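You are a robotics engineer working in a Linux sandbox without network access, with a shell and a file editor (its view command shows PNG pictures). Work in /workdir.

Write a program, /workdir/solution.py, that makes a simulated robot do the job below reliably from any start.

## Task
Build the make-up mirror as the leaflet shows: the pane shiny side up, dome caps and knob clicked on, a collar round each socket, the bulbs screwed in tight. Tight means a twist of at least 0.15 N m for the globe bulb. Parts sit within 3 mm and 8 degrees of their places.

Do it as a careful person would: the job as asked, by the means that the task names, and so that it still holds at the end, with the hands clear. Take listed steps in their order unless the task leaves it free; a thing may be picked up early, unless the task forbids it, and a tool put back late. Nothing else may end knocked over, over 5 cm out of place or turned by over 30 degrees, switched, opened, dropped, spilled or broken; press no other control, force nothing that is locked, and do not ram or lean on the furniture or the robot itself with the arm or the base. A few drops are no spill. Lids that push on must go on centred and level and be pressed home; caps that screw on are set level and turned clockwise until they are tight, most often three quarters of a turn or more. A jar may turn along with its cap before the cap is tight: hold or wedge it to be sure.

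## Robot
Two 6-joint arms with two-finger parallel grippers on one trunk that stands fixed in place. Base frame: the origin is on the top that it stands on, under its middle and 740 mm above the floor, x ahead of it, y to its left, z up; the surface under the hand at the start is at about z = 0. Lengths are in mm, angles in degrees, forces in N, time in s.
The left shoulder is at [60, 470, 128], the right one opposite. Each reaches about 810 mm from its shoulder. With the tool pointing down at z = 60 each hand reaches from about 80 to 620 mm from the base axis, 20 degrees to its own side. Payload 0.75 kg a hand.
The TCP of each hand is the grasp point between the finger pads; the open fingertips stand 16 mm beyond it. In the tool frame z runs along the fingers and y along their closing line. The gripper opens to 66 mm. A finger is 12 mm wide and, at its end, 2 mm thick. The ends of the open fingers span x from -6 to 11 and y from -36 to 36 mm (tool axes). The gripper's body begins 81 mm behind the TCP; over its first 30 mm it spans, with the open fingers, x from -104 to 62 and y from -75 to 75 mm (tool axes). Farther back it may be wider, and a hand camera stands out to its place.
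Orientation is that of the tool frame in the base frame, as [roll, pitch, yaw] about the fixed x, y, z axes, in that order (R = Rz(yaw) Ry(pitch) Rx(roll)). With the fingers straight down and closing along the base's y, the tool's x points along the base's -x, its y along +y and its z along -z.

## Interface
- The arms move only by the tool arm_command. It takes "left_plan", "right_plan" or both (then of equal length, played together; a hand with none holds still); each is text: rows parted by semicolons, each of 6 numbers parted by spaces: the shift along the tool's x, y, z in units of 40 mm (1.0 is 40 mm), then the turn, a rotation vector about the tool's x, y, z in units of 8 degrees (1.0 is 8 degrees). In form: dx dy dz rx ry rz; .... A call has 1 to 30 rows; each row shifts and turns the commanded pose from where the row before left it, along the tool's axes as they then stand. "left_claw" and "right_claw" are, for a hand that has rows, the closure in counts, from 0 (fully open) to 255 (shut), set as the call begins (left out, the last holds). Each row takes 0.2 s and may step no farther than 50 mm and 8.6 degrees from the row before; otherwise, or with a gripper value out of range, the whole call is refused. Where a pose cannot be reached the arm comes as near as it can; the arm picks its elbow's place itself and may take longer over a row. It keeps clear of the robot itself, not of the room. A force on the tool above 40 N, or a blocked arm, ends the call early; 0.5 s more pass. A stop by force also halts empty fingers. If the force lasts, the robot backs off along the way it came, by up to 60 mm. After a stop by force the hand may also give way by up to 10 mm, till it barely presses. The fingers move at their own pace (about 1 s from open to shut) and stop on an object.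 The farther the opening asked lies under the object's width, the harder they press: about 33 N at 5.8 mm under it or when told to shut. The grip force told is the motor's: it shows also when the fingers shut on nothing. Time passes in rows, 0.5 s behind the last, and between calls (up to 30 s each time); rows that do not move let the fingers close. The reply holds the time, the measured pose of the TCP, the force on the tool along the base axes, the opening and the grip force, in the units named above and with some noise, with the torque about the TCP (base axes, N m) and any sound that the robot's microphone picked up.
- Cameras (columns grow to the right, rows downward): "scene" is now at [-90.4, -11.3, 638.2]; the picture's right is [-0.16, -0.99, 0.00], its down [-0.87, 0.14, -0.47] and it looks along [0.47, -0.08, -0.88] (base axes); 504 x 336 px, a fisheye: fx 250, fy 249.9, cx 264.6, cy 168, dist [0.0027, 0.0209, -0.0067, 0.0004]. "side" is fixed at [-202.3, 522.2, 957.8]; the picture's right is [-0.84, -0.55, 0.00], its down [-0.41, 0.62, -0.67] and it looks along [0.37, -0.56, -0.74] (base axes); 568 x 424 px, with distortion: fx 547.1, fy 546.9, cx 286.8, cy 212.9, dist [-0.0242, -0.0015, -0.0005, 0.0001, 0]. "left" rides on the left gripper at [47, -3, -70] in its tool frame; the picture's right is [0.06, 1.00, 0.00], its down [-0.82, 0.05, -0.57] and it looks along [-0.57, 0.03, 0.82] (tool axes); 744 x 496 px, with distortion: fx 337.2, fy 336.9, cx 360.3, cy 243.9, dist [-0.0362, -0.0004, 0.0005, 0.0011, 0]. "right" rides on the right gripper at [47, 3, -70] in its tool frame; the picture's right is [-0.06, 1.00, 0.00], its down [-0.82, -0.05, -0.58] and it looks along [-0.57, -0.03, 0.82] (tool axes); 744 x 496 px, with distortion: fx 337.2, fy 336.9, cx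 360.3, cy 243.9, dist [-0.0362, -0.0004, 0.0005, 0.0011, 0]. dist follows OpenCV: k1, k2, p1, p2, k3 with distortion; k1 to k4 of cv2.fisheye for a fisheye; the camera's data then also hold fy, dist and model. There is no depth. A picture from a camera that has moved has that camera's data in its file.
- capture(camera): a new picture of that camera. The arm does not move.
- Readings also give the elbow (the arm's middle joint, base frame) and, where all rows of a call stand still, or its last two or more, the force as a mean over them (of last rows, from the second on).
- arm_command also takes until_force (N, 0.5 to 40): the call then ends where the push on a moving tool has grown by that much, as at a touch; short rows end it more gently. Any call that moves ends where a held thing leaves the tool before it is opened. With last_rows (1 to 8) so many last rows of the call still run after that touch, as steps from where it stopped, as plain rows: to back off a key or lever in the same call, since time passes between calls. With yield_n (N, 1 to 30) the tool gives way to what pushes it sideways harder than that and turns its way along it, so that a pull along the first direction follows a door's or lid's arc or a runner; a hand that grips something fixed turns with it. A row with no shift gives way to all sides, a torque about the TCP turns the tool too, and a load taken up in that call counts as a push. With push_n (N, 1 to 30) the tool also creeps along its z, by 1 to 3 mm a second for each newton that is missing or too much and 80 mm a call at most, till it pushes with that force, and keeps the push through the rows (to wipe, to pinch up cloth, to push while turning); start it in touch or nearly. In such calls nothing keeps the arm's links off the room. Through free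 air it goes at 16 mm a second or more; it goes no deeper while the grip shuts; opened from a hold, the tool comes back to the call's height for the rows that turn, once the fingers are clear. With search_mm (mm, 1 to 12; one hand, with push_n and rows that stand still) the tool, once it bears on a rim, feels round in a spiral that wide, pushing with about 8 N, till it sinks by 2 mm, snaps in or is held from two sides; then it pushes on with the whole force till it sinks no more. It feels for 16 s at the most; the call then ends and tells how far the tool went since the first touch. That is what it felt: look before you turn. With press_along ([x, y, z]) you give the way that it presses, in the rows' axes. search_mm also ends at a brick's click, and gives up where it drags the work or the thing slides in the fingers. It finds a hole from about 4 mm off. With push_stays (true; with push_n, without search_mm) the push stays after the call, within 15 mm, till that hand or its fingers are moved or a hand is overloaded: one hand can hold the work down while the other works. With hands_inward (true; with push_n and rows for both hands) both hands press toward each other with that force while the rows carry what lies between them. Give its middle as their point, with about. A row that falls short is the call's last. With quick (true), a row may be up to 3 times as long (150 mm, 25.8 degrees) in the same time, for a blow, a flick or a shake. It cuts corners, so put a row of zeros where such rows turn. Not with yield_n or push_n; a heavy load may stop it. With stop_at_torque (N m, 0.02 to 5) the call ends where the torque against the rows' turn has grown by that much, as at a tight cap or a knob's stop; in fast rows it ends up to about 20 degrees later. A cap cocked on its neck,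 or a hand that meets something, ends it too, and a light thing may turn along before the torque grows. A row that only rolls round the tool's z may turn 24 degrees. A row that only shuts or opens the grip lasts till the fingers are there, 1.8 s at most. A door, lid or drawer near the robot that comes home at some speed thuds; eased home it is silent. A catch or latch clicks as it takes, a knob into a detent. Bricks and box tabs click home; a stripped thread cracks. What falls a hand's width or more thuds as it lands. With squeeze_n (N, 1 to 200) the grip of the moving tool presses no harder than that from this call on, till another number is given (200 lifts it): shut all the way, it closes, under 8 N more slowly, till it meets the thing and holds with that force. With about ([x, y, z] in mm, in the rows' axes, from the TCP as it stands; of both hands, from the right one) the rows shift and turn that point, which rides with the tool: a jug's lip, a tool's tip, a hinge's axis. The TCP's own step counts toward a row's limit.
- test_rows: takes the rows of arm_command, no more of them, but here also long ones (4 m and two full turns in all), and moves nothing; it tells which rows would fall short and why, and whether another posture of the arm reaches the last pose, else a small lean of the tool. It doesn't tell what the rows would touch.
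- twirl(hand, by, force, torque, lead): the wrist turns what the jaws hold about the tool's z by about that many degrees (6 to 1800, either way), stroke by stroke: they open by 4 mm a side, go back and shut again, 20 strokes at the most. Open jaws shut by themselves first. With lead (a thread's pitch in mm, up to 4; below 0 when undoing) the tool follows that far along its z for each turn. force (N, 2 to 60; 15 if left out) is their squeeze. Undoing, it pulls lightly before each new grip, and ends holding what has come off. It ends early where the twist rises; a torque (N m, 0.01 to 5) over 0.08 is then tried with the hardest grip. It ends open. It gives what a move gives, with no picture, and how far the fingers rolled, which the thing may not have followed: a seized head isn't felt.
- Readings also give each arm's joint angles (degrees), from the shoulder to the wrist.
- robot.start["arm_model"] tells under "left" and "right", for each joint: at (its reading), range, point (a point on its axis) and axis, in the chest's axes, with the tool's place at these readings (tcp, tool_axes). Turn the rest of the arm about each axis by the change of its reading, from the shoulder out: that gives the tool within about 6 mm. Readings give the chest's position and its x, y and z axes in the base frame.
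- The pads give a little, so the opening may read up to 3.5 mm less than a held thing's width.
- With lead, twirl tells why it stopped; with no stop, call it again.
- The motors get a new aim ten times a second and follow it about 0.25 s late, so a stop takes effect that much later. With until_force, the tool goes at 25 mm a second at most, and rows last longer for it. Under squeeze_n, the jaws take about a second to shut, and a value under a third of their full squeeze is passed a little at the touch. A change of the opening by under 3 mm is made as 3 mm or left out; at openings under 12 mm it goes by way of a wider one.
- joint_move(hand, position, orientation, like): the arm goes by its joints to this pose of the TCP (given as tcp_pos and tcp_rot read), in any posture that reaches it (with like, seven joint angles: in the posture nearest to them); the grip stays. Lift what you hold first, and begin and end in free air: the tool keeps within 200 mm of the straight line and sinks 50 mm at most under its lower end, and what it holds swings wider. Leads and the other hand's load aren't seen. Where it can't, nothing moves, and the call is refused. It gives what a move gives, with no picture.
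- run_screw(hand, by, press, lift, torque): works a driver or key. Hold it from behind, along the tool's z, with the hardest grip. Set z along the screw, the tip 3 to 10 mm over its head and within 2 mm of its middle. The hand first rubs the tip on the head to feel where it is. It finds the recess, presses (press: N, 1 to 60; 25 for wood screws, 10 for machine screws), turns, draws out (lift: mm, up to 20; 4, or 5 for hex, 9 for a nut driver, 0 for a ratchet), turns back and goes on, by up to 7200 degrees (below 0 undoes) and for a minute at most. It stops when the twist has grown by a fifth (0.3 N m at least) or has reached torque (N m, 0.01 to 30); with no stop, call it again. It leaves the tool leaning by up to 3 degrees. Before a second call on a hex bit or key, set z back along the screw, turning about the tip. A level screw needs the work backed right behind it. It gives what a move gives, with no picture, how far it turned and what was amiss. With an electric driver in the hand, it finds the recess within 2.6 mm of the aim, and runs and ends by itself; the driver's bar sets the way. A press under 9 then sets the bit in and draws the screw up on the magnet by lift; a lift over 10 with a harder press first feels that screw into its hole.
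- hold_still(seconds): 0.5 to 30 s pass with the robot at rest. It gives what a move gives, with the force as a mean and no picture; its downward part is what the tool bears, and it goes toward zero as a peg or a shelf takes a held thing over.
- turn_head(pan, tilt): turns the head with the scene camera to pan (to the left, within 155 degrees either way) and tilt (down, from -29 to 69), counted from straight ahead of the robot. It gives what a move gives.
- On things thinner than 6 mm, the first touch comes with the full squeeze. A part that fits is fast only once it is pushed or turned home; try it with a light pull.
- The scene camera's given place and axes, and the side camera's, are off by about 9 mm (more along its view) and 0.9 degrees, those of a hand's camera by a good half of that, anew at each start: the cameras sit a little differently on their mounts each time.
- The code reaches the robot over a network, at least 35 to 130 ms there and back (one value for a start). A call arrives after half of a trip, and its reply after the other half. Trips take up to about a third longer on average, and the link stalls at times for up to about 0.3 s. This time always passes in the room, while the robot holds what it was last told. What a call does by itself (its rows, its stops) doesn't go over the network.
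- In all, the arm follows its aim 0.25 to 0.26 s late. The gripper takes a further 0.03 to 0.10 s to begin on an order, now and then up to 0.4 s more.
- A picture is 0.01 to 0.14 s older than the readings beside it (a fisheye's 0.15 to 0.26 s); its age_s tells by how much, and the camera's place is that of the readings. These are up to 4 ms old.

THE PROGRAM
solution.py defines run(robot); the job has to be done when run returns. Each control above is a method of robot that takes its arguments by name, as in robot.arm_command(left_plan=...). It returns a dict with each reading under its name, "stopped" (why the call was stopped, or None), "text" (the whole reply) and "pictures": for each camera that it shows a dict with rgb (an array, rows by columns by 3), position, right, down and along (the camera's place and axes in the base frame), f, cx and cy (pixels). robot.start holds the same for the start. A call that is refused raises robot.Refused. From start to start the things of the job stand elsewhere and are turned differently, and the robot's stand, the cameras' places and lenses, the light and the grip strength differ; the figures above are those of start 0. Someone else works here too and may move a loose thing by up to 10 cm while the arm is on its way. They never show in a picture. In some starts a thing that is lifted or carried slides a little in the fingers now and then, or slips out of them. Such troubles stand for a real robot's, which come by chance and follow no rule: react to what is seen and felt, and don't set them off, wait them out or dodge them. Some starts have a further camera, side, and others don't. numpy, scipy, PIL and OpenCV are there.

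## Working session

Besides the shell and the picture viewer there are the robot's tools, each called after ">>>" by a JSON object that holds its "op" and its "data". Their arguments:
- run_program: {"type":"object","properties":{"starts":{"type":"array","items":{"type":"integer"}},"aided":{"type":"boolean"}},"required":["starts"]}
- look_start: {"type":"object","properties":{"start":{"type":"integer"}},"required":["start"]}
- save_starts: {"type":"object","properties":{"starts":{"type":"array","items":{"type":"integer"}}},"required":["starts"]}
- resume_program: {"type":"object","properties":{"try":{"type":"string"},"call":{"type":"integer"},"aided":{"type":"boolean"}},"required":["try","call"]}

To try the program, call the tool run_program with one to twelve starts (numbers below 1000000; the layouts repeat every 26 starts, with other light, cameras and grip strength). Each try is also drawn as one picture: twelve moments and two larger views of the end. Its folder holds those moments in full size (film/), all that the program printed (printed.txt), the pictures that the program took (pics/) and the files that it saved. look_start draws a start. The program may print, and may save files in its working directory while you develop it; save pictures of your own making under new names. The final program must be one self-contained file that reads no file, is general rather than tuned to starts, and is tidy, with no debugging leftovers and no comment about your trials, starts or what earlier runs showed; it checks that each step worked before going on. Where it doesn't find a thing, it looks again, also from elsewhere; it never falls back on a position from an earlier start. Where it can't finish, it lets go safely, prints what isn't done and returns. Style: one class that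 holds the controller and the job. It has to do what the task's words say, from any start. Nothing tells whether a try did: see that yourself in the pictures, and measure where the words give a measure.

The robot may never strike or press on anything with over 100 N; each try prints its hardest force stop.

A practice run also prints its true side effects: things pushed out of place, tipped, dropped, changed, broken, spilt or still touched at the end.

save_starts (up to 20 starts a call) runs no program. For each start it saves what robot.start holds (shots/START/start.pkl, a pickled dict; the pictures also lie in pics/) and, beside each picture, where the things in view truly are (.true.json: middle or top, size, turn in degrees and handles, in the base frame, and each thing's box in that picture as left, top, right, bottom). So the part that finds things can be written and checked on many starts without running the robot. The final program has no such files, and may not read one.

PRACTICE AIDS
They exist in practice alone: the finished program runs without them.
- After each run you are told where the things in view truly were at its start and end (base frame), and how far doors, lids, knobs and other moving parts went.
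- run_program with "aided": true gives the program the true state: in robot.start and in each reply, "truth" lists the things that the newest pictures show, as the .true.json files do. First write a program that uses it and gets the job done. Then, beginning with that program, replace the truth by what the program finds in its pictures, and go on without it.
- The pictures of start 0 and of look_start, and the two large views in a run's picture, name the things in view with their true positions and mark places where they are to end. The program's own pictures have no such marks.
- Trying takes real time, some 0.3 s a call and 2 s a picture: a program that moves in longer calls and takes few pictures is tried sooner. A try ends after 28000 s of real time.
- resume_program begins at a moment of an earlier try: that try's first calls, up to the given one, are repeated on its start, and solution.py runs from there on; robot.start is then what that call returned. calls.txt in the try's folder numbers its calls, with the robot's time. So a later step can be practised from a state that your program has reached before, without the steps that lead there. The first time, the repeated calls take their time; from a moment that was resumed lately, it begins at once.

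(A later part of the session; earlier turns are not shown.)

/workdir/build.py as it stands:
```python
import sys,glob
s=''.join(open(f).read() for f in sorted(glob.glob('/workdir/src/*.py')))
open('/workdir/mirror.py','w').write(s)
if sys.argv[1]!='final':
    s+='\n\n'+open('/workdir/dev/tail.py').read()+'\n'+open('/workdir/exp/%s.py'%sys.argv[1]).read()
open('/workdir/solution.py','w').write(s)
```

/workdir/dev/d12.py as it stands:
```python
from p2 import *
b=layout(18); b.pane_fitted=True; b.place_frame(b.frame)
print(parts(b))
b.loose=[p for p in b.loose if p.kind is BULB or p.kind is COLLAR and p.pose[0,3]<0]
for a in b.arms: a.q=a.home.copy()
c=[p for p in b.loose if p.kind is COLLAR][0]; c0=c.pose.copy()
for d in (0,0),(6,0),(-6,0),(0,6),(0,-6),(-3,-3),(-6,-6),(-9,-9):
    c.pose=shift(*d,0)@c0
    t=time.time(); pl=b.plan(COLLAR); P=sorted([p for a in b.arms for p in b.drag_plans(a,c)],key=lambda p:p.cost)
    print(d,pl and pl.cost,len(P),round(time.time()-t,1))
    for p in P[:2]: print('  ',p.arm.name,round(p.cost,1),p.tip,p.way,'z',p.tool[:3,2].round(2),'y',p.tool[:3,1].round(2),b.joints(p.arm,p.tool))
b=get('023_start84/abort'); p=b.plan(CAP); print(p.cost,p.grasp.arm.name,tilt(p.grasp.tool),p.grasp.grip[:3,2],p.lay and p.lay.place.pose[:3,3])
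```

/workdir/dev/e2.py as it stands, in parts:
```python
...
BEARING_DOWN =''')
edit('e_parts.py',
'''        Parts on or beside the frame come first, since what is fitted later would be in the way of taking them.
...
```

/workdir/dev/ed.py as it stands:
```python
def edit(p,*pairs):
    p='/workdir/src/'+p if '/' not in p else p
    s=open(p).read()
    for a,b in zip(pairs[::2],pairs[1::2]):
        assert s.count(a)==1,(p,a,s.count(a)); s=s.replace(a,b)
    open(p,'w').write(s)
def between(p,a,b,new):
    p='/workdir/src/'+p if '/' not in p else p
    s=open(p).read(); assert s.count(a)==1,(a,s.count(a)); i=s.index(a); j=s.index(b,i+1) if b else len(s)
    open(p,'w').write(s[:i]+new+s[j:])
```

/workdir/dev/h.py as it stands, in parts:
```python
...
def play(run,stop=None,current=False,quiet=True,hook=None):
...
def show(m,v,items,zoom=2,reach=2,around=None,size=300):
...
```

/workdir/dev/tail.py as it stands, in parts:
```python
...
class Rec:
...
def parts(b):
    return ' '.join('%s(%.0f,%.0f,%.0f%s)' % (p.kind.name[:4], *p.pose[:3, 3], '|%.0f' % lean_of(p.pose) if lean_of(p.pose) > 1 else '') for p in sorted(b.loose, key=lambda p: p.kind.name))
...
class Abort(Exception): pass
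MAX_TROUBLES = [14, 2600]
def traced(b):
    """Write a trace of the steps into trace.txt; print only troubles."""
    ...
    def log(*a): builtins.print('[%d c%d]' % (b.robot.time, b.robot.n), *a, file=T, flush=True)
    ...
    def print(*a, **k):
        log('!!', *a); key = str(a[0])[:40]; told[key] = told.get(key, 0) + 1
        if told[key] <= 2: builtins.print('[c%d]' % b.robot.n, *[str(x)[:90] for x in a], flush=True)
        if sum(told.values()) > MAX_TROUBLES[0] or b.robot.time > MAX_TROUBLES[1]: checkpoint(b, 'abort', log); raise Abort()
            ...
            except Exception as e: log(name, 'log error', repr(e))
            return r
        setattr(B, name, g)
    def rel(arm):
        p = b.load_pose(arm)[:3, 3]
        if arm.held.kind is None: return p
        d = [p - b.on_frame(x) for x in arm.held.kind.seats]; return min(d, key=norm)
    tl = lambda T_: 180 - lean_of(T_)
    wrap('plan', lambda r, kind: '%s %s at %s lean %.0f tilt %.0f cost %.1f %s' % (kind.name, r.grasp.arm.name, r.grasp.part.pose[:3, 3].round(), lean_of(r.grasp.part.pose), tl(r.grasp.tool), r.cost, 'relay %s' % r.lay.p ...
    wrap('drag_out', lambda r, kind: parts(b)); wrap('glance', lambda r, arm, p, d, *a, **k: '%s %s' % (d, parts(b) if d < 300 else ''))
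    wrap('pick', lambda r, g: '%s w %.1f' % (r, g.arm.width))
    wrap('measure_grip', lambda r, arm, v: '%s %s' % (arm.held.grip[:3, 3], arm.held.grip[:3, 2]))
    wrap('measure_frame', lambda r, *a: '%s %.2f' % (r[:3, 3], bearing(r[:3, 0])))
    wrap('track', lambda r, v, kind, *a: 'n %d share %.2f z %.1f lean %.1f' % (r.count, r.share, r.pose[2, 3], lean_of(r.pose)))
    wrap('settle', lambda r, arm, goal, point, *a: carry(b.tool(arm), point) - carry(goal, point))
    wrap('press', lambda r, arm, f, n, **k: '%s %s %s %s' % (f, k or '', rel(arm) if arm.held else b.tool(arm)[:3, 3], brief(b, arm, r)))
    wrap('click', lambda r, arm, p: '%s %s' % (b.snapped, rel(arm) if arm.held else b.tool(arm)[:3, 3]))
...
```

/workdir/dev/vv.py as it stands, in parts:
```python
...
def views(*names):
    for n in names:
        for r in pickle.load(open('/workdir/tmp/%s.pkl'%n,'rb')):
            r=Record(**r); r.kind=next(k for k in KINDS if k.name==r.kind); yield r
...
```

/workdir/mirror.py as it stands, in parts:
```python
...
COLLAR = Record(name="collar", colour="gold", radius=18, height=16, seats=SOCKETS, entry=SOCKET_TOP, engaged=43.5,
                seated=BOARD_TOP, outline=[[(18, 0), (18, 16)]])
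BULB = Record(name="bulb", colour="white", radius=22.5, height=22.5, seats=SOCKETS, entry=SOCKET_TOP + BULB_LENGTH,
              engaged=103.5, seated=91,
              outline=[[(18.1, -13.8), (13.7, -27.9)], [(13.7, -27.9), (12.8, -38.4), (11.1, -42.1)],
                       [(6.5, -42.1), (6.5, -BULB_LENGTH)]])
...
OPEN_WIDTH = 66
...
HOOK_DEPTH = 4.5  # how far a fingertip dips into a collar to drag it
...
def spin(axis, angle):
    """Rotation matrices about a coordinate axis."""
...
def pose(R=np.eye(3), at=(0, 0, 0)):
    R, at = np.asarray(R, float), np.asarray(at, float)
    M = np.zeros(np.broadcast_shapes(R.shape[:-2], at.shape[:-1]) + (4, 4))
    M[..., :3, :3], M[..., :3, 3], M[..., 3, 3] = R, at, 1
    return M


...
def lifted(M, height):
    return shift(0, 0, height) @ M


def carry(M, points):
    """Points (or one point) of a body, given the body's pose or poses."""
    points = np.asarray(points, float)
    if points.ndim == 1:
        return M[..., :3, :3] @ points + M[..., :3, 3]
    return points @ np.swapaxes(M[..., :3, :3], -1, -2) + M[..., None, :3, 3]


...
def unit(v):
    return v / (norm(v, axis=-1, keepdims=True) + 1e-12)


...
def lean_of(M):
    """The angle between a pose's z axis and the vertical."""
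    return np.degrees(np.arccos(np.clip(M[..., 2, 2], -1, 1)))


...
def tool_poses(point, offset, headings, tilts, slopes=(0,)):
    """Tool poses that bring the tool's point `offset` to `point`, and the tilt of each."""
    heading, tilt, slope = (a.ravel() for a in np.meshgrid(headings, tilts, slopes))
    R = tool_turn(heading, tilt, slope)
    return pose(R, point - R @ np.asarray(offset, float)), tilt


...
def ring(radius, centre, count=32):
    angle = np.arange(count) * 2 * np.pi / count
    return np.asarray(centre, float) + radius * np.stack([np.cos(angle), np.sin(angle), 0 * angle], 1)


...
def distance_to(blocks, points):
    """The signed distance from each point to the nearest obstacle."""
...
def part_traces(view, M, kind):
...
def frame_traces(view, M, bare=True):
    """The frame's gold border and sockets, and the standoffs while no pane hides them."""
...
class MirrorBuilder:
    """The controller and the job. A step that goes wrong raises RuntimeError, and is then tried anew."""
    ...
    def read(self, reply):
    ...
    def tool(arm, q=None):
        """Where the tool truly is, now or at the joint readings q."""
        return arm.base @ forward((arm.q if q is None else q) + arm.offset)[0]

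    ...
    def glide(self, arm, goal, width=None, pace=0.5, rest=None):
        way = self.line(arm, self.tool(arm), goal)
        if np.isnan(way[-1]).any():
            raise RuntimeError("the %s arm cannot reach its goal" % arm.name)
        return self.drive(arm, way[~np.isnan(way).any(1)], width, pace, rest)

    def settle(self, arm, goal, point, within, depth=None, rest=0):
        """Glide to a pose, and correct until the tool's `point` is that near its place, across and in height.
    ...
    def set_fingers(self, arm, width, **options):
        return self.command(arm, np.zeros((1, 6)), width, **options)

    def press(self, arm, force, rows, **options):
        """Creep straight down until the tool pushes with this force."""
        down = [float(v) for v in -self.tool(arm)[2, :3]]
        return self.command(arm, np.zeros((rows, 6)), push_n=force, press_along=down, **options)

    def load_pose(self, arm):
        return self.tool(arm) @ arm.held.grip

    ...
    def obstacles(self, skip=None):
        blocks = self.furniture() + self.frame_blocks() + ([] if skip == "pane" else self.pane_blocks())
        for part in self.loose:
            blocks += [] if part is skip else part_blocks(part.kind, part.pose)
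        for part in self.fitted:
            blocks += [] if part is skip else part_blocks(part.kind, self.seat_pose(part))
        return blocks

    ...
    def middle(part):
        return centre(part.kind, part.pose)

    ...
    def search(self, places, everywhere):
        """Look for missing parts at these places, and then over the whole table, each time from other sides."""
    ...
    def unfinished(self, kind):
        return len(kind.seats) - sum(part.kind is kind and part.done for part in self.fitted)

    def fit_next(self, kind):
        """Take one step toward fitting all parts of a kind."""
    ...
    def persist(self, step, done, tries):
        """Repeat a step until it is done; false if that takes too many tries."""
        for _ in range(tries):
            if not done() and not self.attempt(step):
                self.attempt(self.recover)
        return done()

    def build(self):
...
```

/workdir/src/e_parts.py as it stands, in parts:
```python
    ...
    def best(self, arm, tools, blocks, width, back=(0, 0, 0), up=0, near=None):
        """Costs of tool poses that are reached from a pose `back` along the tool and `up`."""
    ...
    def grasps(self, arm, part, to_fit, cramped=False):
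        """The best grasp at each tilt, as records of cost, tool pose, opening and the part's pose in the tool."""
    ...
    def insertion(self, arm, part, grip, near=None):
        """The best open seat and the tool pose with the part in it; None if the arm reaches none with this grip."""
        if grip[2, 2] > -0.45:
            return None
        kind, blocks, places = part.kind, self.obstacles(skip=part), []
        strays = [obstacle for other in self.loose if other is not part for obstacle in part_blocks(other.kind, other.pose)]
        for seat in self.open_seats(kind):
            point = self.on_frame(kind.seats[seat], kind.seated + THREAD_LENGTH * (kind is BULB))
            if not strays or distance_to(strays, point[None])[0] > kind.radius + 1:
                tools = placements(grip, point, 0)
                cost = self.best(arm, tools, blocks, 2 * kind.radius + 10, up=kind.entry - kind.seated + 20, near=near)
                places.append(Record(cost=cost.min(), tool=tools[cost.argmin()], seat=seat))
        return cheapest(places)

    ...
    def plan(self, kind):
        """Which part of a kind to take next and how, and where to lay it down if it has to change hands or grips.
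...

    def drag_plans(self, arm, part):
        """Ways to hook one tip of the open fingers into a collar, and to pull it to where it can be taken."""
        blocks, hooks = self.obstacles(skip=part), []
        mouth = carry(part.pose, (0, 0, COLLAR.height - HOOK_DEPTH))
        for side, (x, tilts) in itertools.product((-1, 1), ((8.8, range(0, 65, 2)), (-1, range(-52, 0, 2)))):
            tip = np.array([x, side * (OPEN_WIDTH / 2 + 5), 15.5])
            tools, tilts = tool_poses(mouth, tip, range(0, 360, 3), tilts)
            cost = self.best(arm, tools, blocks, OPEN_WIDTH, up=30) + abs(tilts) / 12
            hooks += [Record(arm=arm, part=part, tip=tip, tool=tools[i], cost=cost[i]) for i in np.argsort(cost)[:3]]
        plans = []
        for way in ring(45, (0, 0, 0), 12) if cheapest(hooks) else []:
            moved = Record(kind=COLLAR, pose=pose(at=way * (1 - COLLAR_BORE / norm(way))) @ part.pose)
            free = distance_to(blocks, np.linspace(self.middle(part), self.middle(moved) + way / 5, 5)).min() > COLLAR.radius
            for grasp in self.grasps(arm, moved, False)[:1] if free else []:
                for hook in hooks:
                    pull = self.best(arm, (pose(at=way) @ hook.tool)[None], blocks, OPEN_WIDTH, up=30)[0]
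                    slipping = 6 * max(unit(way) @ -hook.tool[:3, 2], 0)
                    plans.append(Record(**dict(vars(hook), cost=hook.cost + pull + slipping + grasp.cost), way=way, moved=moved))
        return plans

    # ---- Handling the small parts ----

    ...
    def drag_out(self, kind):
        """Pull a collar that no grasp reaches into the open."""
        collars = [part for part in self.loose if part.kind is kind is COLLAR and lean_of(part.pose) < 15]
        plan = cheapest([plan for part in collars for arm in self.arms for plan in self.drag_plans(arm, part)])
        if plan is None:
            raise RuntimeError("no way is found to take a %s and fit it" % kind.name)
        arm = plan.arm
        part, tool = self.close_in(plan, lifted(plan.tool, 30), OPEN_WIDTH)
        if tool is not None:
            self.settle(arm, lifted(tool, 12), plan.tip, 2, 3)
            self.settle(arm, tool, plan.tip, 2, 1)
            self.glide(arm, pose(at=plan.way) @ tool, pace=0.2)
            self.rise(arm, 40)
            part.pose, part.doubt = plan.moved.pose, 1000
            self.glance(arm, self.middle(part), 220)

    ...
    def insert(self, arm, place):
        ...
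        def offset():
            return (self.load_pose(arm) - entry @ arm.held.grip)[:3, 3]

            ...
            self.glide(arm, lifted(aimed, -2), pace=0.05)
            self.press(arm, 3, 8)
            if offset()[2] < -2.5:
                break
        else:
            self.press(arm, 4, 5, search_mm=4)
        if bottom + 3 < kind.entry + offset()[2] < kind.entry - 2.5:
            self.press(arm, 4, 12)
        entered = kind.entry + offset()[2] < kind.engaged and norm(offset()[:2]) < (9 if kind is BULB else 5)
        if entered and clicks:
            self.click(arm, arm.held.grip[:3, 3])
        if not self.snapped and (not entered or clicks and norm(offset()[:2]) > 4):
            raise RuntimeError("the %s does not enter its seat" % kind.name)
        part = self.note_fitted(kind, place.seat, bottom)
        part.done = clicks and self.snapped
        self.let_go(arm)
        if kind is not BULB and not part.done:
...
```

```bash
cd /workdir/dev; export OMP_NUM_THREADS=1; cat > e3.py <<'EOF'
from ed import *
between('e_parts.py','    def drag_plans','    # ---- Handling the small','''    def drag_plans(self, arm, part):
        """Ways to hook one tip of the open fingers into a collar, and to pull it to where it can be taken."""
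        blocks, hooks, plans = self.obstacles(skip=part), [], []
        mouth = carry(part.pose, (0, 0, COLLAR.height - HOOK_DEPTH))
        for side, short, (x, tilts) in itertools.product((-1, 1), (0, 5), ((8.8, range(65)), (-1, range(-52, 0, 2)))):
            tip = np.array([x, side * (OPEN_WIDTH / 2 + 7), 15.5 + short])
            tools, tilts = tool_poses(mouth, tip, range(0, 360, 2), tilts)
            cost = self.best(arm, tools, blocks, OPEN_WIDTH, up=30) + abs(tilts) / 12 + short
            hooks += [Record(tip=tip, tool=tools[i], cost=cost[i]) for i in np.argsort(cost)[:3] if cost[i] < np.inf]
        for way in ring(55, (0, 0, 0), 12) if hooks else []:
            moved = Record(kind=COLLAR, pose=pose(at=0.85 * way) @ part.pose)
            free = distance_to(blocks, self.middle(part) + np.outer((0.4, 0.7, 1), way)).min() > COLLAR.radius
            for grasp, hook in itertools.product(self.grasps(arm, moved, False)[:1] if free else [], hooks):
                cost = hook.cost + self.best(arm, (pose(at=way) @ hook.tool)[None], blocks, OPEN_WIDTH, up=30)[0] + grasp.cost
                cost += 6 * max(unit(way) @ -hook.tool[:3, 2], 0)  # a tip that is drawn backward may slide out
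                plans.append(Record(arm=arm, part=part, tip=hook.tip, tool=hook.tool, way=way, moved=moved, cost=cost))
        return plans

''')
edit('e_parts.py','''            self.settle(arm, tool, plan.tip, 2, 1)
            self.glide(arm, pose(at=plan.way) @ tool, pace=0.2)
''','''            self.settle(arm, lifted(tool, 2), plan.tip, 2, 1.5)
            self.press(arm, 1.5, 6)
            self.glide(arm, pose(at=plan.way) @ self.tool(arm), pace=0.2)
''')
EOF
python e3.py; cd ..; python build.py full; cd dev; python d12.py
```

```text
bulb(605,-380,21|71) bulb(407,-255,66|4) bulb(299,-542,21|68) bulb(208,-338,21|69) bulb(498,-367,22|94) bulb(2,-121,23|68) coll(207,-224,-1) coll(263,-248,-1) coll(408,-542,-0) coll(116,-325,-1) coll(183,-447,-0) coll(-37,-347,0) dome(435,410,0) dome(232,228,-0) dome(246,352,-0) dome(162,248,-0) knob(82,62,-0)
(0, 0) None 16 0.3
   right 25.5 [ 8.8 40.  15.5] [27.5 47.6  0. ] z [-0.8 -0.3 -0.5] y [ 0.4 -0.9  0. ] [  75.4   11.9  145.1   47.5   71.6 -162.9]
   right 25.6 [ 8.8 40.  15.5] [27.5 47.6  0. ] z [-0.8 -0.3 -0.5] y [ 0.4 -0.9  0. ] [  75.    12.7  144.8   47.6   72.2 -163.6]
(6, 0) None 18 0.3
   right 24.1 [ 8.8 40.  15.5] [47.6 27.5  0. ] z [-0.8 -0.3 -0.5] y [ 0.4 -0.9  0. ] [  75.2   12.4  143.9   45.5   72.6 -163.2]
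   right 24.1 [ 8.8 40.  15.5] [47.6 27.5  0. ] z [-0.8 -0.3 -0.5] y [ 0.4 -0.9  0. ] [  74.4   11.1  145.    46.2   71.5 -162.6]
(-6, 0) None 12 0.3
   right 26.8 [ 8.8 40.  15.5] [27.5 47.6  0. ] z [-0.8 -0.3 -0.5] y [ 0.3 -0.9  0. ] [  75.2   12.2  146.    49.7   71.2 -163.5]
   right 27.0 [ 8.8 40.  15.5] [27.5 47.6  0. ] z [-0.8 -0.3 -0.5] y [ 0.3 -0.9  0. ] [  74.8   13.1  145.8   49.8   71.8 -164.2]
(0, 6) None 20 0.3
   right 23.4 [ -1.  -40.   15.5] [47.6 27.5  0. ] z [-0.7 -0.2 -0.6] y [-0.3  1.   0. ] [ 75.3   6.  147.8  48.2  64.6  22.4]
   right 23.5 [ -1.  -40.   15.5] [27.5 47.6  0. ] z [-0.7 -0.2 -0.6] y [-0.3  1.   0. ] [ 75.3   6.  147.8  48.2  64.6  22.4]
(0, -6) None 12 0.3
   right 27.3 [ 8.8 40.  15.5] [27.5 47.6  0. ] z [-0.8 -0.3 -0.5] y [ 0.4 -0.9  0. ] [  75.4   13.5  144.9   46.8   73.  -164.7]
   right 27.7 [ 8.8 40.  15.5] [27.5 47.6  0. ] z [-0.8 -0.4 -0.5] y [ 0.4 -0.9  0. ] [  75.1   14.3  144.6   46.9   73.6 -165.4]
(-3, -3) None 12 0.3
   right 27.0 [ 8.8 40.  15.5] [27.5 47.6  0. ] z [-0.8 -0.3 -0.5] y [ 0.4 -0.9  0. ] [  75.1   13.3  145.3   48.3   72.4 -164.5]
   right 27.2 [ 8.8 40.  15.5] [27.5 47.6  0. ] z [-0.8 -0.3 -0.5] y [ 0.3 -0.9  0. ] [  73.9   12.9  146.2   49.1   71.9 -164.6]
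(-6, -6) None 8 0.3
   right 29.4 [ 8.8 40.  15.5] [27.5 47.6  0. ] z [-0.8 -0.3 -0.5] y [ 0.4 -0.9  0. ] [  75.2   13.8  145.8   48.9   72.6 -165.3]
   right 30.5 [ 8.8 40.  15.5] [47.6 27.5  0. ] z [-0.8 -0.3 -0.5] y [ 0.4 -0.9  0. ] [  75.2   13.8  145.8   48.9   72.6 -165.3]
(-9, -9) None 0 0.2
13.51855899514455 left 16.0 [ 1.  -0.  -0.3] [530. 540.   9.]
```

```bash
cd /workdir; cat > exp/drag.py <<'EOF'
def run(robot):
    b = MirrorBuilder(Rec(robot)); log = traced(b)
    plan, plans = MirrorBuilder.plan, MirrorBuilder.drag_plans
    def only(s, kind):
        cs = sorted((p for p in s.loose if p.kind is COLLAR), key=lambda p: norm(p.pose[:2, 3] - target[0]))
        other = Record(**vars(COLLAR))
        for p in cs[1:]: p.kind = other
        try: r = plan(s, kind)
        finally:
            for p in cs: p.kind = COLLAR
        if r and r.lay: target[0] = r.lay.place.pose[:2, 3]
        return r
    target = [np.array([-37, -347])]
    MirrorBuilder.plan = only
    MirrorBuilder.drag_plans = lambda s, arm, part: plans(s, arm, part) if part.pose[0, 3] < 40 else []
    try:
        b.persist(b.prepare, lambda: b.right.calibrated, 2)
        b.persist(lambda: b.fit_next(COLLAR), lambda: b.unfinished(COLLAR) < 6, 7)
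        print(parts(b))
    except Abort: pass
    except Exception: traceback.print_exc()
EOF
cat > exp/drops.py <<'EOF'
def run(robot):
    b = MirrorBuilder(Rec(robot)); log = traced(b); MAX_TROUBLES[:] = 30, 3500
    rng = np.random.default_rng(int(abs(robot.start['left_force'][0] * 1000 + robot.start['right_tcp_pos'][0] * 10)))
    pick, budget = MirrorBuilder.pick, {'dome cap': 3, 'knob': 1, 'collar': 2, 'bulb': 2}
    def dropping(s, grasp):
        r = pick(s, grasp); arm = grasp.arm; name = grasp.part.kind.name
        if r and budget[name] and not dropped[0]:
            budget[name] -= 1; dropped[0] = True
            try: s.glide(arm, lifted(s.tool(arm), rng.uniform(-25, 5)) @ pose(spin(1, rng.uniform(-25, 25))))
            except RuntimeError: pass
            log('DROP', name, s.load_pose(arm)[:3, 3], lean_of(s.load_pose(arm)))
            s.set_fingers(arm, 66); s.set_fingers(arm, 0)
        return r
    dropped = [False]; note = MirrorBuilder.note_fitted
    def noted(s, *a): dropped[0] = False; return note(s, *a)
    MirrorBuilder.pick, MirrorBuilder.note_fitted = dropping, noted
    try: b.build()
    except Abort: pass
    except Exception: traceback.print_exc()
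EOF
python build.py drag
```

```text
(no output)
```

>>> {"op": "run_program", "data": {"starts": [44,18]}}

```text
start 44: the program ran to its end; ended at 215 s after 122 calls; force stops 0; side effects: none; picture: runs/025_start44/film.png
truly, at the start (base frame, mm): mirror frame middle [320.0, 17.0, 31.0], turned -86.0 degrees; mirror pane middle [426.0, 322.0, 33.0], turned -98.0 degrees; socket collar middle [274.0, -241.0, 8.0], turned -168.0 degrees; socket collar middle [127.0, -321.0, 8.0], turned -85.0 degrees; socket collar middle [421.0, -534.0, 8.0], turned -86.0 degrees; socket collar middle [194.0, -440.0, 8.0], turned 46.0 degrees; socket collar middle [-26.0, -342.0, 8.0], turned 135.0 degrees; socket collar middle [218.0, -218.0, 8.0], turned -19.0 degrees; dome cap middle [167.0, 254.0, 8.0], turned -86.0 degrees; dome cap middle [237.0, 234.0, 8.0], turned 70.0 degrees; dimmer knob middle [89.0, 68.0, 9.0], turned 44.0 degrees; globe bulb middle [0.0, -132.0, 18.0], turned -123.0 degrees; globe bulb middle [201.0, -332.0, 18.0], turned 178.0 degrees; globe bulb middle [315.0, -519.0, 18.0], turned 81.0 degrees; globe bulb middle [417.0, -246.0, 48.0], turned -90.0 degrees; globe bulb middle [494.0, -366.0, 18.0], turned 0.0 degrees
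truly, at the end (base frame, mm): mirror frame middle [320.0, 17.0, 31.0], turned -86.0 degrees; mirror pane middle [426.0, 322.0, 33.0], turned -98.0 degrees; socket collar middle [274.0, -241.0, 8.0], turned -168.0 degrees; socket collar middle [127.0, -321.0, 8.0], turned -85.0 degrees; socket collar middle [421.0, -534.0, 8.0], turned -86.0 degrees; socket collar middle [194.0, -440.0, 8.0], turned 46.0 degrees; socket collar middle [250.0, -118.0, 40.0], turned 98.0 degrees; socket collar middle [218.0, -218.0, 8.0], turned -19.0 degrees; dome cap middle [167.0, 254.0, 8.0], turned -86.0 degrees; dome cap middle [237.0, 234.0, 8.0], turned 70.0 degrees; dimmer knob middle [89.0, 68.0, 9.0], turned 44.0 degrees; globe bulb middle [0.0, -132.0, 18.0], turned -123.0 degrees; globe bulb middle [201.0, -332.0, 18.0], turned 178.0 degrees; globe bulb middle [315.0, -519.0, 18.0], turned 81.0 degrees; globe bulb middle [417.0, -246.0, 48.0], turned -90.0 degrees; globe bulb middle [494.0, -366.0, 18.0], turned 0.0 degrees
[c122] bulb(407,-255,66) bulb(207,-339,23|72) bulb(-1,-122,23|70) bulb(500,-369,20|69) bulb(605,-

start 18: the program ran to its end; ended at 540 s after 299 calls; force stops 0; side effects: none; picture: runs/025_start18/film.png
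truly, at the start (base frame, mm): mirror frame middle [320.0, 17.0, 31.0], turned -86.0 degrees; mirror pane middle [426.0, 322.0, 33.0], turned -98.0 degrees; socket collar middle [274.0, -241.0, 8.0], turned -168.0 degrees; socket collar middle [127.0, -321.0, 8.0], turned -85.0 degrees; socket collar middle [421.0, -534.0, 8.0], turned -86.0 degrees; socket collar middle [194.0, -440.0, 8.0], turned 46.0 degrees; socket collar middle [-26.0, -342.0, 8.0], turned 135.0 degrees; socket collar middle [218.0, -218.0, 8.0], turned -19.0 degrees; dome cap middle [167.0, 254.0, 8.0], turned -86.0 degrees; dome cap middle [237.0, 234.0, 8.0], turned 70.0 degrees; dome cap middle [250.0, 358.0, 8.0], turned -163.0 degrees; dome cap middle [439.0, 419.0, 8.0], turned -160.0 degrees; dimmer knob middle [89.0, 68.0, 9.0], turned 44.0 degrees; globe bulb middle [0.0, -132.0, 18.0], turned -123.0 degrees; globe bulb middle [201.0, -332.0, 18.0], turned 178.0 degrees; globe bulb middle [315.0, -519.0, 18.0], turned 81.0 degrees
truly, at the end (base frame, mm): mirror frame middle [320.0, 17.0, 31.0], turned -86.0 degrees; mirror pane middle [426.0, 322.0, 33.0], turned -98.0 degrees; socket collar middle [274.0, -241.0, 8.0], turned -168.0 degrees; socket collar middle [250.0, -118.0, 40.0], turned -35.0 degrees; socket collar middle [421.0, -534.0, 8.0], turned -86.0 degrees; socket collar middle [194.0, -440.0, 8.0], turned 46.0 degrees; socket collar middle [509.0, -444.0, 8.0], turned 58.0 degrees; socket collar middle [218.0, -218.0, 8.0], turned -19.0 degrees; dome cap middle [167.0, 254.0, 8.0], turned -86.0 degrees; dome cap middle [250.0, 358.0, 8.0], turned -163.0 degrees; dome cap middle [439.0, 419.0, 8.0], turned -160.0 degrees; dimmer knob middle [89.0, 68.0, 9.0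], turned 44.0 degrees; globe bulb middle [0.0, -132.0, 18.0], turned -123.0 degrees; globe bulb middle [201.0, -332.0, 18.0], turned 178.0 degrees; globe bulb middle [315.0, -519.0, 18.0], turned 81.0 degrees; globe bulb middle [417.0, -246.0, 48.0], turned -90.0 degrees
[c132] the collar does not enter its seat
[c143] the collar does not enter its seat
[c299] bulb(4,-106,22|72) bulb(408,-244,65) bulb(603,-373,22|100) bulb(498,-359,19|69) bulb(296,-
```

```bash
cd /workdir; for s in 44 18; do echo == $s; grep -v "settle\|track\|measure_\|calibrate\|glance 400\|glance 330" runs/025_start$s/trace.txt | cut -c1-190 | awk 'NR<=48'; done
```

```text
== 44
[0 c0] checkpoint step0
[101 c56] prepare bulb(407,-255,66) bulb(207,-339,23|72) bulb(-1,-122,23|70) bulb(500,-369,20|69) bulb(605,-381,22|99) bulb(300,-544,21|69) coll(-39,-346,-0) coll(115,-326,-0) coll(208,-225,
[101 c56] checkpoint step1
[101 c56] plan log error AttributeError("'NoneType' object has no attribute 'grasp'")
[114 c62] press 1.5  [ -43.83 -307.07   30.46] F [-0.59 -4.47  2.73] w 66.0 
[121 c66] glance 220 bulb(407,-255,66) bulb(207,-339,23|72) bulb(-1,-122,23|70) bulb(500,-369,20|69) bulb(605,-381,22|99) bulb(300,-544,21|69) coll(115,-326,-0) coll(208,-225,-0) coll(264,-2
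[121 c66] drag_out bulb(407,-255,66) bulb(207,-339,23|72) bulb(-1,-122,23|70) bulb(500,-369,20|69) bulb(605,-381,22|99) bulb(300,-544,21|69) coll(115,-326,-0) coll(208,-225,-0) coll(264,-248
[121 c66] plan collar right at [ -13. -302.   -1.] lean 0 tilt 48 cost 7.8 
[130 c72] pick True w 34.9
[147 c82] press 3  [ 0.6   0.85 50.04] F [-2.77 -3.1   6.38] w 34.9 
[162 c91] press 3  [ 0.08  0.1  50.03] F [-1.83 -3.01  6.91] w 34.9 
[171 c96] press 3  [ 0.01 -0.77 49.99] F [1.93 0.01 7.25] w 34.7 
[181 c102] press 3  [ 0.6   0.99 49.94] F [ 1.02 -0.2   6.69] w 34.7 
[190 c107] press 3  [-1.73 -0.3  49.79] F [-3.03 -2.47  6.65] w 34.7 
[200 c113] press 3  [ 0.46 -0.84 49.99] F [-1.31 -2.07  6.82] w 34.7 
[209 c118] press 3  [-0.19  0.84 38.07] F [1.67 0.74 4.06] w 34.7 
[212 c119] press 4  [-0.19  1.14 32.17] F [ 0.73 -1.09  7.28] w 34.7 
[214 c122] inspect collar 5 done True
[214 c122] insert DONE seat 5
[214 c122] !! bulb(407,-255,66) bulb(207,-339,23|72) bulb(-1,-122,23|70) bulb(500,-369,20|69) bulb(605,-381,22|99) bulb(300,-544,21|69) coll(115,-326,-0) coll(208,-225,-0) coll(264,-248,-1) 
== 18
[0 c0] checkpoint step0
[111 c59] prepare bulb(4,-106,22|72) bulb(408,-244,65) bulb(603,-373,22|100) bulb(206,-326,23|72) bulb(498,-359,19|69) bulb(296,-530,21|69) coll(-36,-329,-0) coll(265,-235,-1) coll(208,-211,
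[111 c59] checkpoint step1
[111 c59] plan log error AttributeError("'NoneType' object has no attribute 'grasp'")
[122 c64] press 1.5  [ -44.74 -288.75   29.66] F [-1.73 -5.21  4.  ] w 66.1 
[128 c68] glance 220 bulb(4,-106,22|72) bulb(408,-244,65) bulb(603,-373,22|100) bulb(206,-326,23|72) bulb(498,-359,19|69) bulb(296,-530,21|69) coll(265,-235,-1) coll(208,-211,-1) coll(404,-5
[128 c68] drag_out bulb(4,-106,22|72) bulb(408,-244,65) bulb(603,-373,22|100) bulb(206,-326,23|72) bulb(498,-359,19|69) bulb(296,-530,21|69) coll(265,-235,-1) coll(208,-211,-1) coll(404,-531
[128 c68] plan collar right at [ -13. -283.   -1.] lean 0 tilt 48 cost 7.8 
[138 c74] pick True w 34.6
[151 c82] press 3  [ 0.21  0.09 48.79] F [1.72 1.1  6.75] w 34.6 
[161 c88] press 3  [-0.47 -0.14 48.66] F [ 0.36 -1.71  6.93] w 34.6 
[169 c93] press 3  [ 0.06 -0.66 48.58] F [1.69 0.34 6.94] w 34.6 
[185 c103] press 3  [ 1.38  1.67 48.62] F [-5.82 -6.83  5.84] w 34.6 
[192 c107] press 3  [-1.31  0.62 48.65] F [ 1.08 -0.12  6.92] w 34.6 
[205 c115] press 3  [ 0.7  -0.78 48.56] F [2.19 0.73 6.89] w 34.6 
[214 c120] press 3  [-0.33  1.84 48.7 ] F [1.89 0.74 7.08] w 34.6 
[220 c124] press 3  [-0.6  -0.66 48.56] F [-0.54 -2.37  6.49] w 34.6 
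[232 c131] press 3  [ 1.98  0.77 48.37] F [-3.25 -3.27  6.52] w 34.6 
[247 c132] press 4 {'search_mm': 4} [-4.99  2.56 31.  ] F [ 1.21 -0.16  7.5 ] w 34.2 the right tool went since the first touch: [-6.2, 1.8, -17.9] stopped in row 5 (right hand): it sank and 
[247 c132] !! the collar does not enter its seat
[260 c142] press 3  [ 0.38  0.79 47.03] F [ 1.27 -0.93  6.71] w 34.2 
[263 c143] press 4  [ 0.05  1.04 47.14] F [-1.32 -2.26  7.67] w 34.2 
[263 c143] !! the collar does not enter its seat
[276 c152] press 3  [ 0.61  0.01 48.39] F [ 2.02 -0.42  6.97] w 34.2 
[287 c159] press 3  [-0.46  1.18 48.3 ] F [-0.93 -1.56  6.66] w 34.2 
[297 c165] press 3  [ 1.35  0.7  48.29] F [ 1.46 -0.17  6.81] w 34.2 
[312 c174] press 3  [-0.03  0.86 48.25] F [-0.28 -1.26  6.81] w 34.0 
[322 c180] press 3  [ 0.05  1.19 48.1 ] F [ 0.73 -1.    7.12] w 34.0 
[332 c186] press 3  [ 1.84  0.38 48.36] F [ 0.62 -0.83  6.88] w 34.0 
[342 c192] press 3  [ 0.21  1.83 48.18] F [-3.75 -2.63  6.51] w 34.0 
[352 c198] press 3  [-0.29 -0.68 47.91] F [ 0.9  -0.33  6.95] w 34.0 
[365 c206] press 3  [ 1.97  1.16 48.48] F [ 1.14 -0.26  7.07] w 34.0 
[376 c207] press 4 {'search_mm': 4} [-1.    5.64 30.25] F [ 0.05 -2.03  7.57] w 34.0 the right tool went since the first touch: [-3.2, 4.5, -18.1] stopped in row 5 (right hand): it sank and 
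[376 c207] !! the collar does not enter its seat
[395 c219] press 3  [-0.44  0.81 48.6 ] F [-5.15 -6.24  6.41] w 34.0 
[410 c228] press 3  [-0.76  0.79 48.54] F [ 0.37 -1.43  7.14] w 34.0 
[418 c233] press 3  [ 0.91 -0.13 48.43] F [ 0.37 -0.89  6.59] w 34.0 
[431 c241] press 3  [ 0.28  1.65 48.54] F [ 1.07 -0.93  7.1 ] w 34.0 
[444 c249] press 3  [-1.19  0.11 48.53] F [2.33 0.41 7.08] w 34.0 
[454 c255] press 3  [ 1.42  0.34 48.55] F [ 1.47 -0.05  6.86] w 34.0 
[463 c260] press 3  [ 0.52  2.14 48.61] F [ 1.51 -0.07  6.78] w 34.0 
[473 c266] press 3  [-0.15 -0.79 48.39] F [ 0.49 -0.87  6.78] w 34.0 
[479 c270] press 3  [ 1.39  1.33 48.71] F [ 0.63 -1.01  7.1 ] w 34.0 
[493 c271] press 4 {'search_mm': 4} [-2.94  4.85 30.66] F [ 2.01 -1.79  7.85] w 34.0 the right tool went since the first touch: [-4.9, 3.6, -17.8] stopped in row 5 (right hand): it sank and 
[493 c271] !! the collar does not enter its seat
[505 c277] press 1.5  [  89.21 -335.64    6.08] F [ 7.52 -1.81 -0.26] w 34.0 
[507 c280] plan collar right at [ 115. -310.   -1.] lean 0 tilt 16 cost 4.3 
[519 c286] pick True w 34.0
```

```bash
cd /workdir; grep "track\|measure_" runs/025_start18/trace.txt | cut -c1-150 | head -24; cd dev; export OMP_NUM_THREADS=1; cat > d14.py <<'EOF'
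from h import *
keep=[]
def hook(m,box):
    f=m.MirrorBuilder.aim
    def g(s,arm,place):
        r=f(s,arm,place); v=box.views[-1]
        keep.append(show(m,v,[(lambda v,M:m.part_traces(v,M,m.COLLAR),v.tool@arm.held.grip),(lambda v,M:m.frame_traces(v,M),s.frame)],zoom=1)); print(box.R.n,arm.q,file=sys.__stdout__)
        return r
    m.MirrorBuilder.aim=g
box=play('025_start18',stop=150,hook=hook)
cv2.imwrite('/workdir/tmp/a.png',np.hstack(keep[:2]))
EOF
python d14.py
```

```text
[117 c61] track n 53 share 0.61 z 0.7 lean 0.6
[131 c70] track n 63 share 0.66 z 0.6 lean 0.2
[140 c76] track n 49 share 0.63 z 67.4 lean 0.3
[140 c76] measure_grip [ 8.57 -0.41 21.98] [-0.75  0.   -0.67]
[140 c76] measure_frame [317.39  22.24   0.48] -87.01
[250 c135] track n 43 share 0.55 z 70.7 lean 4.3
[250 c135] measure_grip [ 8.99 -0.25 22.11] [-0.79 -0.01 -0.61]
[250 c135] measure_frame [317.97  21.7    0.15] -87.36
[252 c137] track n 44 share 0.56 z 70.9 lean 0.2
[252 c137] measure_grip [ 9.32 -0.02 21.57] [-0.79 -0.02 -0.61]
[252 c137] measure_frame [318.01  21.66   0.29] -87.35
[267 c146] track n 46 share 0.59 z 73.0 lean 5.9
[267 c146] measure_grip [ 7.81 -0.27 21.39] [-0.73 -0.02 -0.68]
[267 c146] measure_frame [317.64  21.91   0.6 ] -87.35
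[269 c148] track n 48 share 0.62 z 70.3 lean 0.3
[269 c148] measure_grip [ 7.57 -0.28 21.85] [-0.73 -0.02 -0.68]
[269 c148] measure_frame [317.43  21.67   0.37] -87.30
[380 c210] track n 48 share 0.62 z 70.9 lean 0.6
[380 c210] measure_grip [ 7.78 -0.43 21.42] [-0.74 -0.01 -0.67]
[380 c210] measure_frame [317.61  21.55   0.58] -87.31
[500 c274] track n 49 share 0.64 z 40.3 lean 0.2
[500 c274] measure_grip [ 7.73 -0.36 21.09] [-0.74 -0.02 -0.67]
[522 c288] track n 75 share 0.80 z 72.0 lean 1.1
[522 c288] measure_grip [ 2.51 -0.1  18.56] [ 0.26 -0.01 -0.96]
76 [  43.66   24.44   96.19   43.33   85.94 -132.3 ]
135 [  34.87   28.17   89.16   48.59   81.15 -122.64]
137 [  33.48   29.55   89.36   51.74   83.25 -126.12]
146 [  33.12   16.93  110.97   67.18   58.02 -120.32]
148 [  35.12   15.96  109.14   60.2    55.31 -113.02]
```

View /workdir/tmp/a.png

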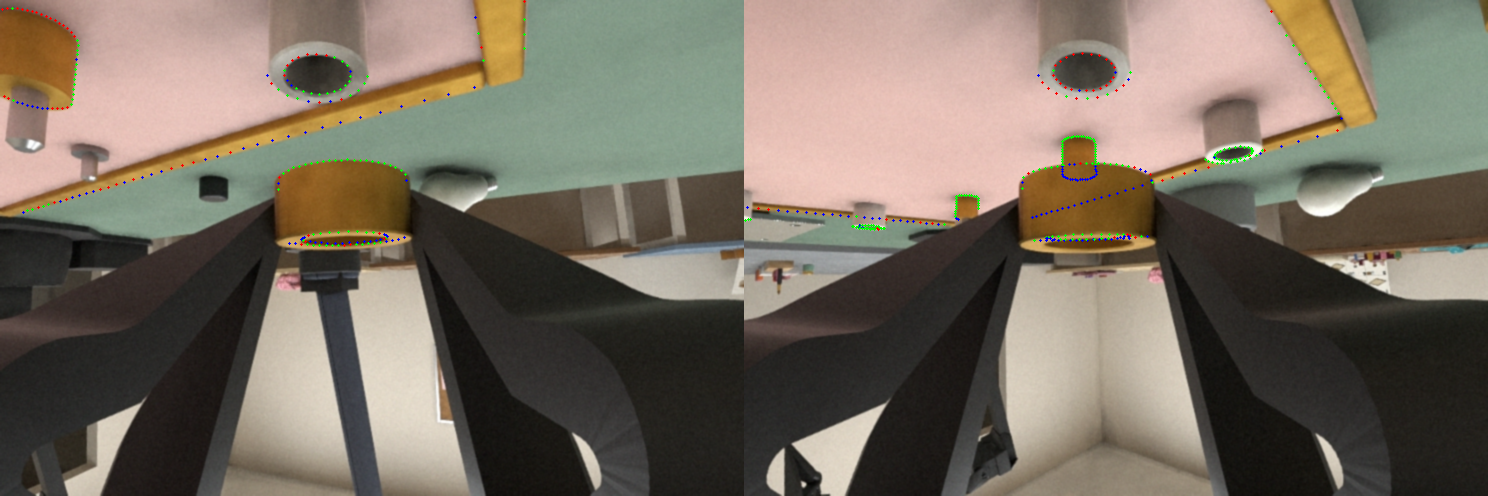

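```bash
cd /workdir; python - <<'EOF'
import re,glob,collections,numpy as np
S=collections.defaultdict(list)
for f in sorted(glob.glob('runs/02[0-5]_start*/trace.txt')):
    kind=None; gx=None; n=0
    for l in open(f):
        m=re.search(r'\] plan (dome|knob|collar|bulb)',l)
        if m: kind=m[1]
        m=re.search(r'measure_grip \[.*?\] \[\s*(\S+)\s+(\S+)\s+(\S+?)\s*\]',l)
        if m: gx=float(m[1]); n=0
        if '] press 3 ' in l or 'search_mm' in l: n+=1
        if 'insert DONE' in l or 'does not enter' in l:
            if n: S[kind,int(round(np.degrees(np.arcsin(-gx))/8)*8)].append(n if 'DONE' in l else 20)
            n=0
for k in sorted(S): v=np.array(S[k]); print(k,len(v),'mean %.1f'%v.mean(),'>=5:',(v>=5).sum(),'fail',(v==20).sum())
EOF
```

```text
('bulb', -40) 1 mean 1.0 >=5: 0 fail 0
('bulb', 16) 1 mean 4.0 >=5: 0 fail 0
('bulb', 32) 23 mean 2.3 >=5: 1 fail 1
('bulb', 40) 140 mean 1.9 >=5: 5 fail 5
('bulb', 48) 32 mean 4.5 >=5: 5 fail 5
('bulb', 56) 21 mean 2.9 >=5: 1 fail 1
('bulb', 64) 1 mean 2.0 >=5: 0 fail 0
('collar', -40) 4 mean 6.5 >=5: 1 fail 1
('collar', -32) 17 mean 3.7 >=5: 2 fail 2
('collar', -24) 19 mean 4.5 >=5: 3 fail 3
('collar', -16) 34 mean 3.1 >=5: 3 fail 3
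('collar', -8) 24 mean 1.6 >=5: 0 fail 0
('collar', 0) 58 mean 2.7 >=5: 5 fail 2
('collar', 8) 25 mean 2.8 >=5: 2 fail 1
('collar', 16) 25 mean 5.1 >=5: 4 fail 4
('collar', 24) 8 mean 7.9 >=5: 3 fail 2
('collar', 32) 2 mean 3.0 >=5: 1 fail 0
('collar', 40) 14 mean 3.8 >=5: 2 fail 1
('collar', 48) 4 mean 16.8 >=5: 4 fail 3
('collar', 56) 1 mean 20.0 >=5: 1 fail 1
('dome', -40) 1 mean 1.0 >=5: 0 fail 0
('dome', -32) 11 mean 1.8 >=5: 1 fail 0
('dome', -24) 12 mean 2.0 >=5: 2 fail 0
('dome', -16) 14 mean 2.6 >=5: 1 fail 1
('dome', -8) 16 mean 1.3 >=5: 0 fail 0
('dome', 0) 61 mean 1.5 >=5: 2 fail 0
('dome', 8) 10 mean 1.7 >=5: 1 fail 0
('dome', 16) 6 mean 1.3 >=5: 0 fail 0
('dome', 24) 5 mean 1.2 >=5: 0 fail 0
('dome', 32) 4 mean 1.2 >=5: 0 fail 0
('dome', 40) 2 mean 1.0 >=5: 0 fail 0
('dome', 48) 1 mean 4.0 >=5: 0 fail 0
('dome', 56) 1 mean 1.0 >=5: 0 fail 0
('knob', -32) 2 mean 2.0 >=5: 0 fail 0
('knob', -24) 1 mean 9.0 >=5: 1 fail 0
('knob', -16) 1 mean 3.0 >=5: 0 fail 0
('knob', -8) 2 mean 1.0 >=5: 0 fail 0
('knob', 0) 25 mean 1.4 >=5: 1 fail 0
('knob', 16) 1 mean 2.0 >=5: 0 fail 0
('knob', 24) 3 mean 1.7 >=5: 0 fail 0
```

```bash
cd /workdir; for f in runs/02[1-4]_start*/trace.txt; do grep -B1 "does not enter" $f | grep -v "^--\|does not enter" | sed "s|^|${f:5:11} |" | cut -c1-150; done; cat runs/02[23]_start*/trace.txt | grep '!!' | sed 's/.*!! //' | sed 's/[0-9]\+/N/g' | sort | uniq -c | sort -rn
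```

```text
022_start62 [1054 c602] press 4 {'search_mm': 4} [  5.78  -0.5  106.99] F [-0.43  0.3   7.93] w 43.1 the left tool went since the first touch: [5.0, -
022_start64 [593 c331] press 4  [ 0.48  0.82 47.46] F [ 4.83 -0.5   8.11] w 34.2 
022_start64 [651 c357] press 4 {'search_mm': 4} [ 1.84  4.32 49.75] F [ 1.39 -0.15  7.92] w 34.2 the left tool went since the first touch: [2.8, 3.2, 
023_start75 [775 c453] press 4 {'search_mm': 4} [ 2.29  1.49 48.81] F [ 1.19 -0.15  8.38] w 34.0 the left tool went since the first touch: [1.0, 1.1, 
023_start78 [1325 c721] press 4 {'search_mm': 4} [ 3.3  -8.42 89.1 ] F [0.06 0.32 7.44] w 43.4 the right tool went since the first touch: [1.3, -9.2, 
     22 The mirror is built.
     14 no way is found to take a dome cap and fit it
     12 no place is found to lay the bulb down
      6 the dome cap is no longer where it was
      5 the right arm stays N mm off its goal
      3 the right arm was stopped: stopped in row N (right hand): the force on the tool passed its limit at N N (the readings are from after the stop); the commanded pose is now the measured one
      3 the left arm was stopped: stopped in row N (left hand): the held thing left the tool; the commanded pose is now the measured one
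      3 the collar is no longer where it was
      3 the collar does not enter its seat
      2 the right arm was stopped: stopped in row N (right hand): the held thing left the tool; the commanded pose is now the measured one
      2 the pane is not seen well in the fingers
      2 the pane is not down on its standoffs
      2 the left arm stays N mm off its goal
      2 the bulb does not enter its seat
      1 the right arm fell short of its goal
      1 the place for the bulb is taken
      1 the left arm cannot reach its goal
      1 the knob is no longer where it was
      1 the fingers closed to N mm, not on the collar
      1 the bulb is no longer where it was
      1 the bulb cannot be laid down here
      1 a bulb is not to be found
```

```bash
cd /workdir/dev; cat > e4.py <<'EOF'
from ed import *
edit('e_parts.py','''        kind, blocks, places = part.kind, self.obstacles(skip=part), []
        strays =''','''        kind, blocks, places = part.kind, self.obstacles(skip=part), []
        edge_on = 0 if kind is BULB else 40 * max(-grip[0, 2] - 0.55, 0)  # a low camera measures part and seat badly
        strays =''','places.append(Record(cost=cost.min(), tool=tools[cost.argmin()], seat=seat))','places.append(Record(cost=cost.min() + edge_on, tool=tools[cost.argmin()], seat=seat))',
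'norm(offset()[:2]) < (9 if kind is BULB else 5)','norm(offset()[:2]) < (5 if clicks else 9)')
s=open('tail.py').read().replace("lambda r, kind: '%s %s at","lambda r, kind: 'none' if r is None else '%s %s at"); open('tail.py','w').write(s)
EOF
python e4.py; cd ..; python build.py drops; cd dev; export OMP_NUM_THREADS=1; (python p2.py 0 1 2 3 4 5 6 7 8 9 10 11 12 > ../tmp/p1.txt & python p2.py 13 14 15 16 17 18 19 20 21 22 23 24 25 > ../tmp/p2.txt; wait); cat ../tmp/p1.txt ../tmp/p2.txt | cut -c1-260
```

```text
0 n17  | l2 r3 r4 r8 | l5 | r2 r2 r3 r5 r5 r5 | r2 r3 r3 r6 r> r3 r> l4 6s
1 n16  | l1 l1 l2 l4 | l2 | r2 r2 r3 l5 l8 l12 | r2 r2 r3 r> r6 r> l4 6s
2 n17  | l1 l1 l3 l3 | l1 | r3 r4 r5 r5 r6 r8 | r5 r2 r3/5[140] r3 r5/2[230] r5/5[140] 2s
3 n16  | l2 l2 l3 | l1 | r1 r1 r2 l10 r11 r> l7 | r2 l5 r2 r5 r> r5 r>34(70,-295) l> l3 12s
4 n17  | l1 l1 l2 l3 | l1 | r2 r2 r3 l4 l7 r> l4 | r2 r2 r3/3[190] r> l6 r> l7 r> l9 10s
5 n17  | l1 l1 l3 l3 | l2 | r2 r3 r4 r6 r9 l12 | r3 r2 r2 r3 r> r5 r> r8 8s
6 n16  | l1 l1 l2 | l1 | r2 r2 r2 r7 r13 r> l5 | r4 r2 r3 r6 r> r6 r> l6 6s
7 n17  | l2 l2 l3 l5 | l2 | r2 r2 r2 l5 r12 r> l6 | r2 r3 r3 r4 r> r4 r> l5 6s
8 n17  | l1 l2 l2 l3 | l1 | r2 r2 r3 l8 r> l4 r> l4 | r4 r2 r3 r> l6 r> l6 r> l7 7s
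9 n17  | l2 l3 l3 l5 | l3 | r1 r2 r2 r4 r5 r8 | r2 r2 r2 r6 r7 r> r3 3s
10 n17  | l1 l1 l1 l3 | l1 | r2 r3 r4 l5 l6 r> l3 | r2 r2 r3 r> l5 r> l4 r> l7 8s
11 n17  | l1 l1 l2 l3 | l3 | r2 r3 r3 r4 r5 r6 | r2 r3/4[170] r3 r3 r4 r5 2s
12 n17  | l1 l1 l2 l2 | l1 | r2 r2 r3 l4 l7 r> l4 | l2 r3 r2 r> l6 r> l6 r> l6 7s
13 n17  | l2 l2 l3 l5 | | r2 r2 r3 l8 r> l7 r> l7 | r2 r3 r3 r5 r7 l> l3 4s
14 n17  | l1 l1 l2 l3 | l2 | r2 l4 l4 l9 r> l3 r> l3 | r2 r2 r2/7[120] l5 r> l4 r> l4 6s
15 n17  | l1 l1 l3 l4 | l5 | r2 r3 r4 r4 r5 r7 | r> r2 r3 r3/4[180] r3 r> r3 r> r3/5[160] 15s
16 n17  | l1 l2 l3 l4 | l2 | r2 r3 r5 l5 r> l3 r> l4 | r2/3[160] r3 r4 r> l5 r> l4 r> l5 10s
17 n17  | l1 l2 l2 r4 | l5 | r2 r2 r2 r5 r6 r> l5 | r6 r3 r3 r4 r5 r6 2s
18 n17  | l1 l2 l2 l3 | l5 | r2 r2 r2 r5 r6 FAIL[(-39, -346)] seats[0] | r2 r2 r2 r3 r> r3 r> r5 6s
19 n17  | l1 l2 l3 l3 | l1 | r2 r2 r2 l4 r7 r14(58,-329) | r2 r2 r> r3 r> r3 r> r4 r> r7 17s
20 n17  | l1 l1 l2 l2 | l4 | r2 r3 r3 l5 l5 r> l3 | r2 r2 r3/2 r> l5 r> l4 r> l4 5s
21 n17  | l1 l2 l3 l4 | l1 | r2 r2 r4 l5 r> l3 r> l3 | r2 r3 r3 r6 r> l8 r> l6 5s
22 n17  | l1 l1 l2 l2 | l1 | r2 l2 r4 l4 l6 r> l4 | r5 r1 r2 r> l5 r> l5 r> l5 6s
23 n17  | l1 l1 l2 l3 | l1 | r2 r2 r2 l5 r> l3 r> l3 | r3 r4 r5 r3 r> r4 r> r8 8s
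24 n17  | l1 l3 l3 l4 | l1 | r3 r3 r3 l6 l8 r> l4 | r2 r3 r3 r> l4 r> l4 r> l4 7s
25 n17  | l1 r2 l4 l> l5 | l4 | r1 r2 r2 r8 l9 r> l4 | r3 r3 r3 r4 r> r6 r> l5 7s
```

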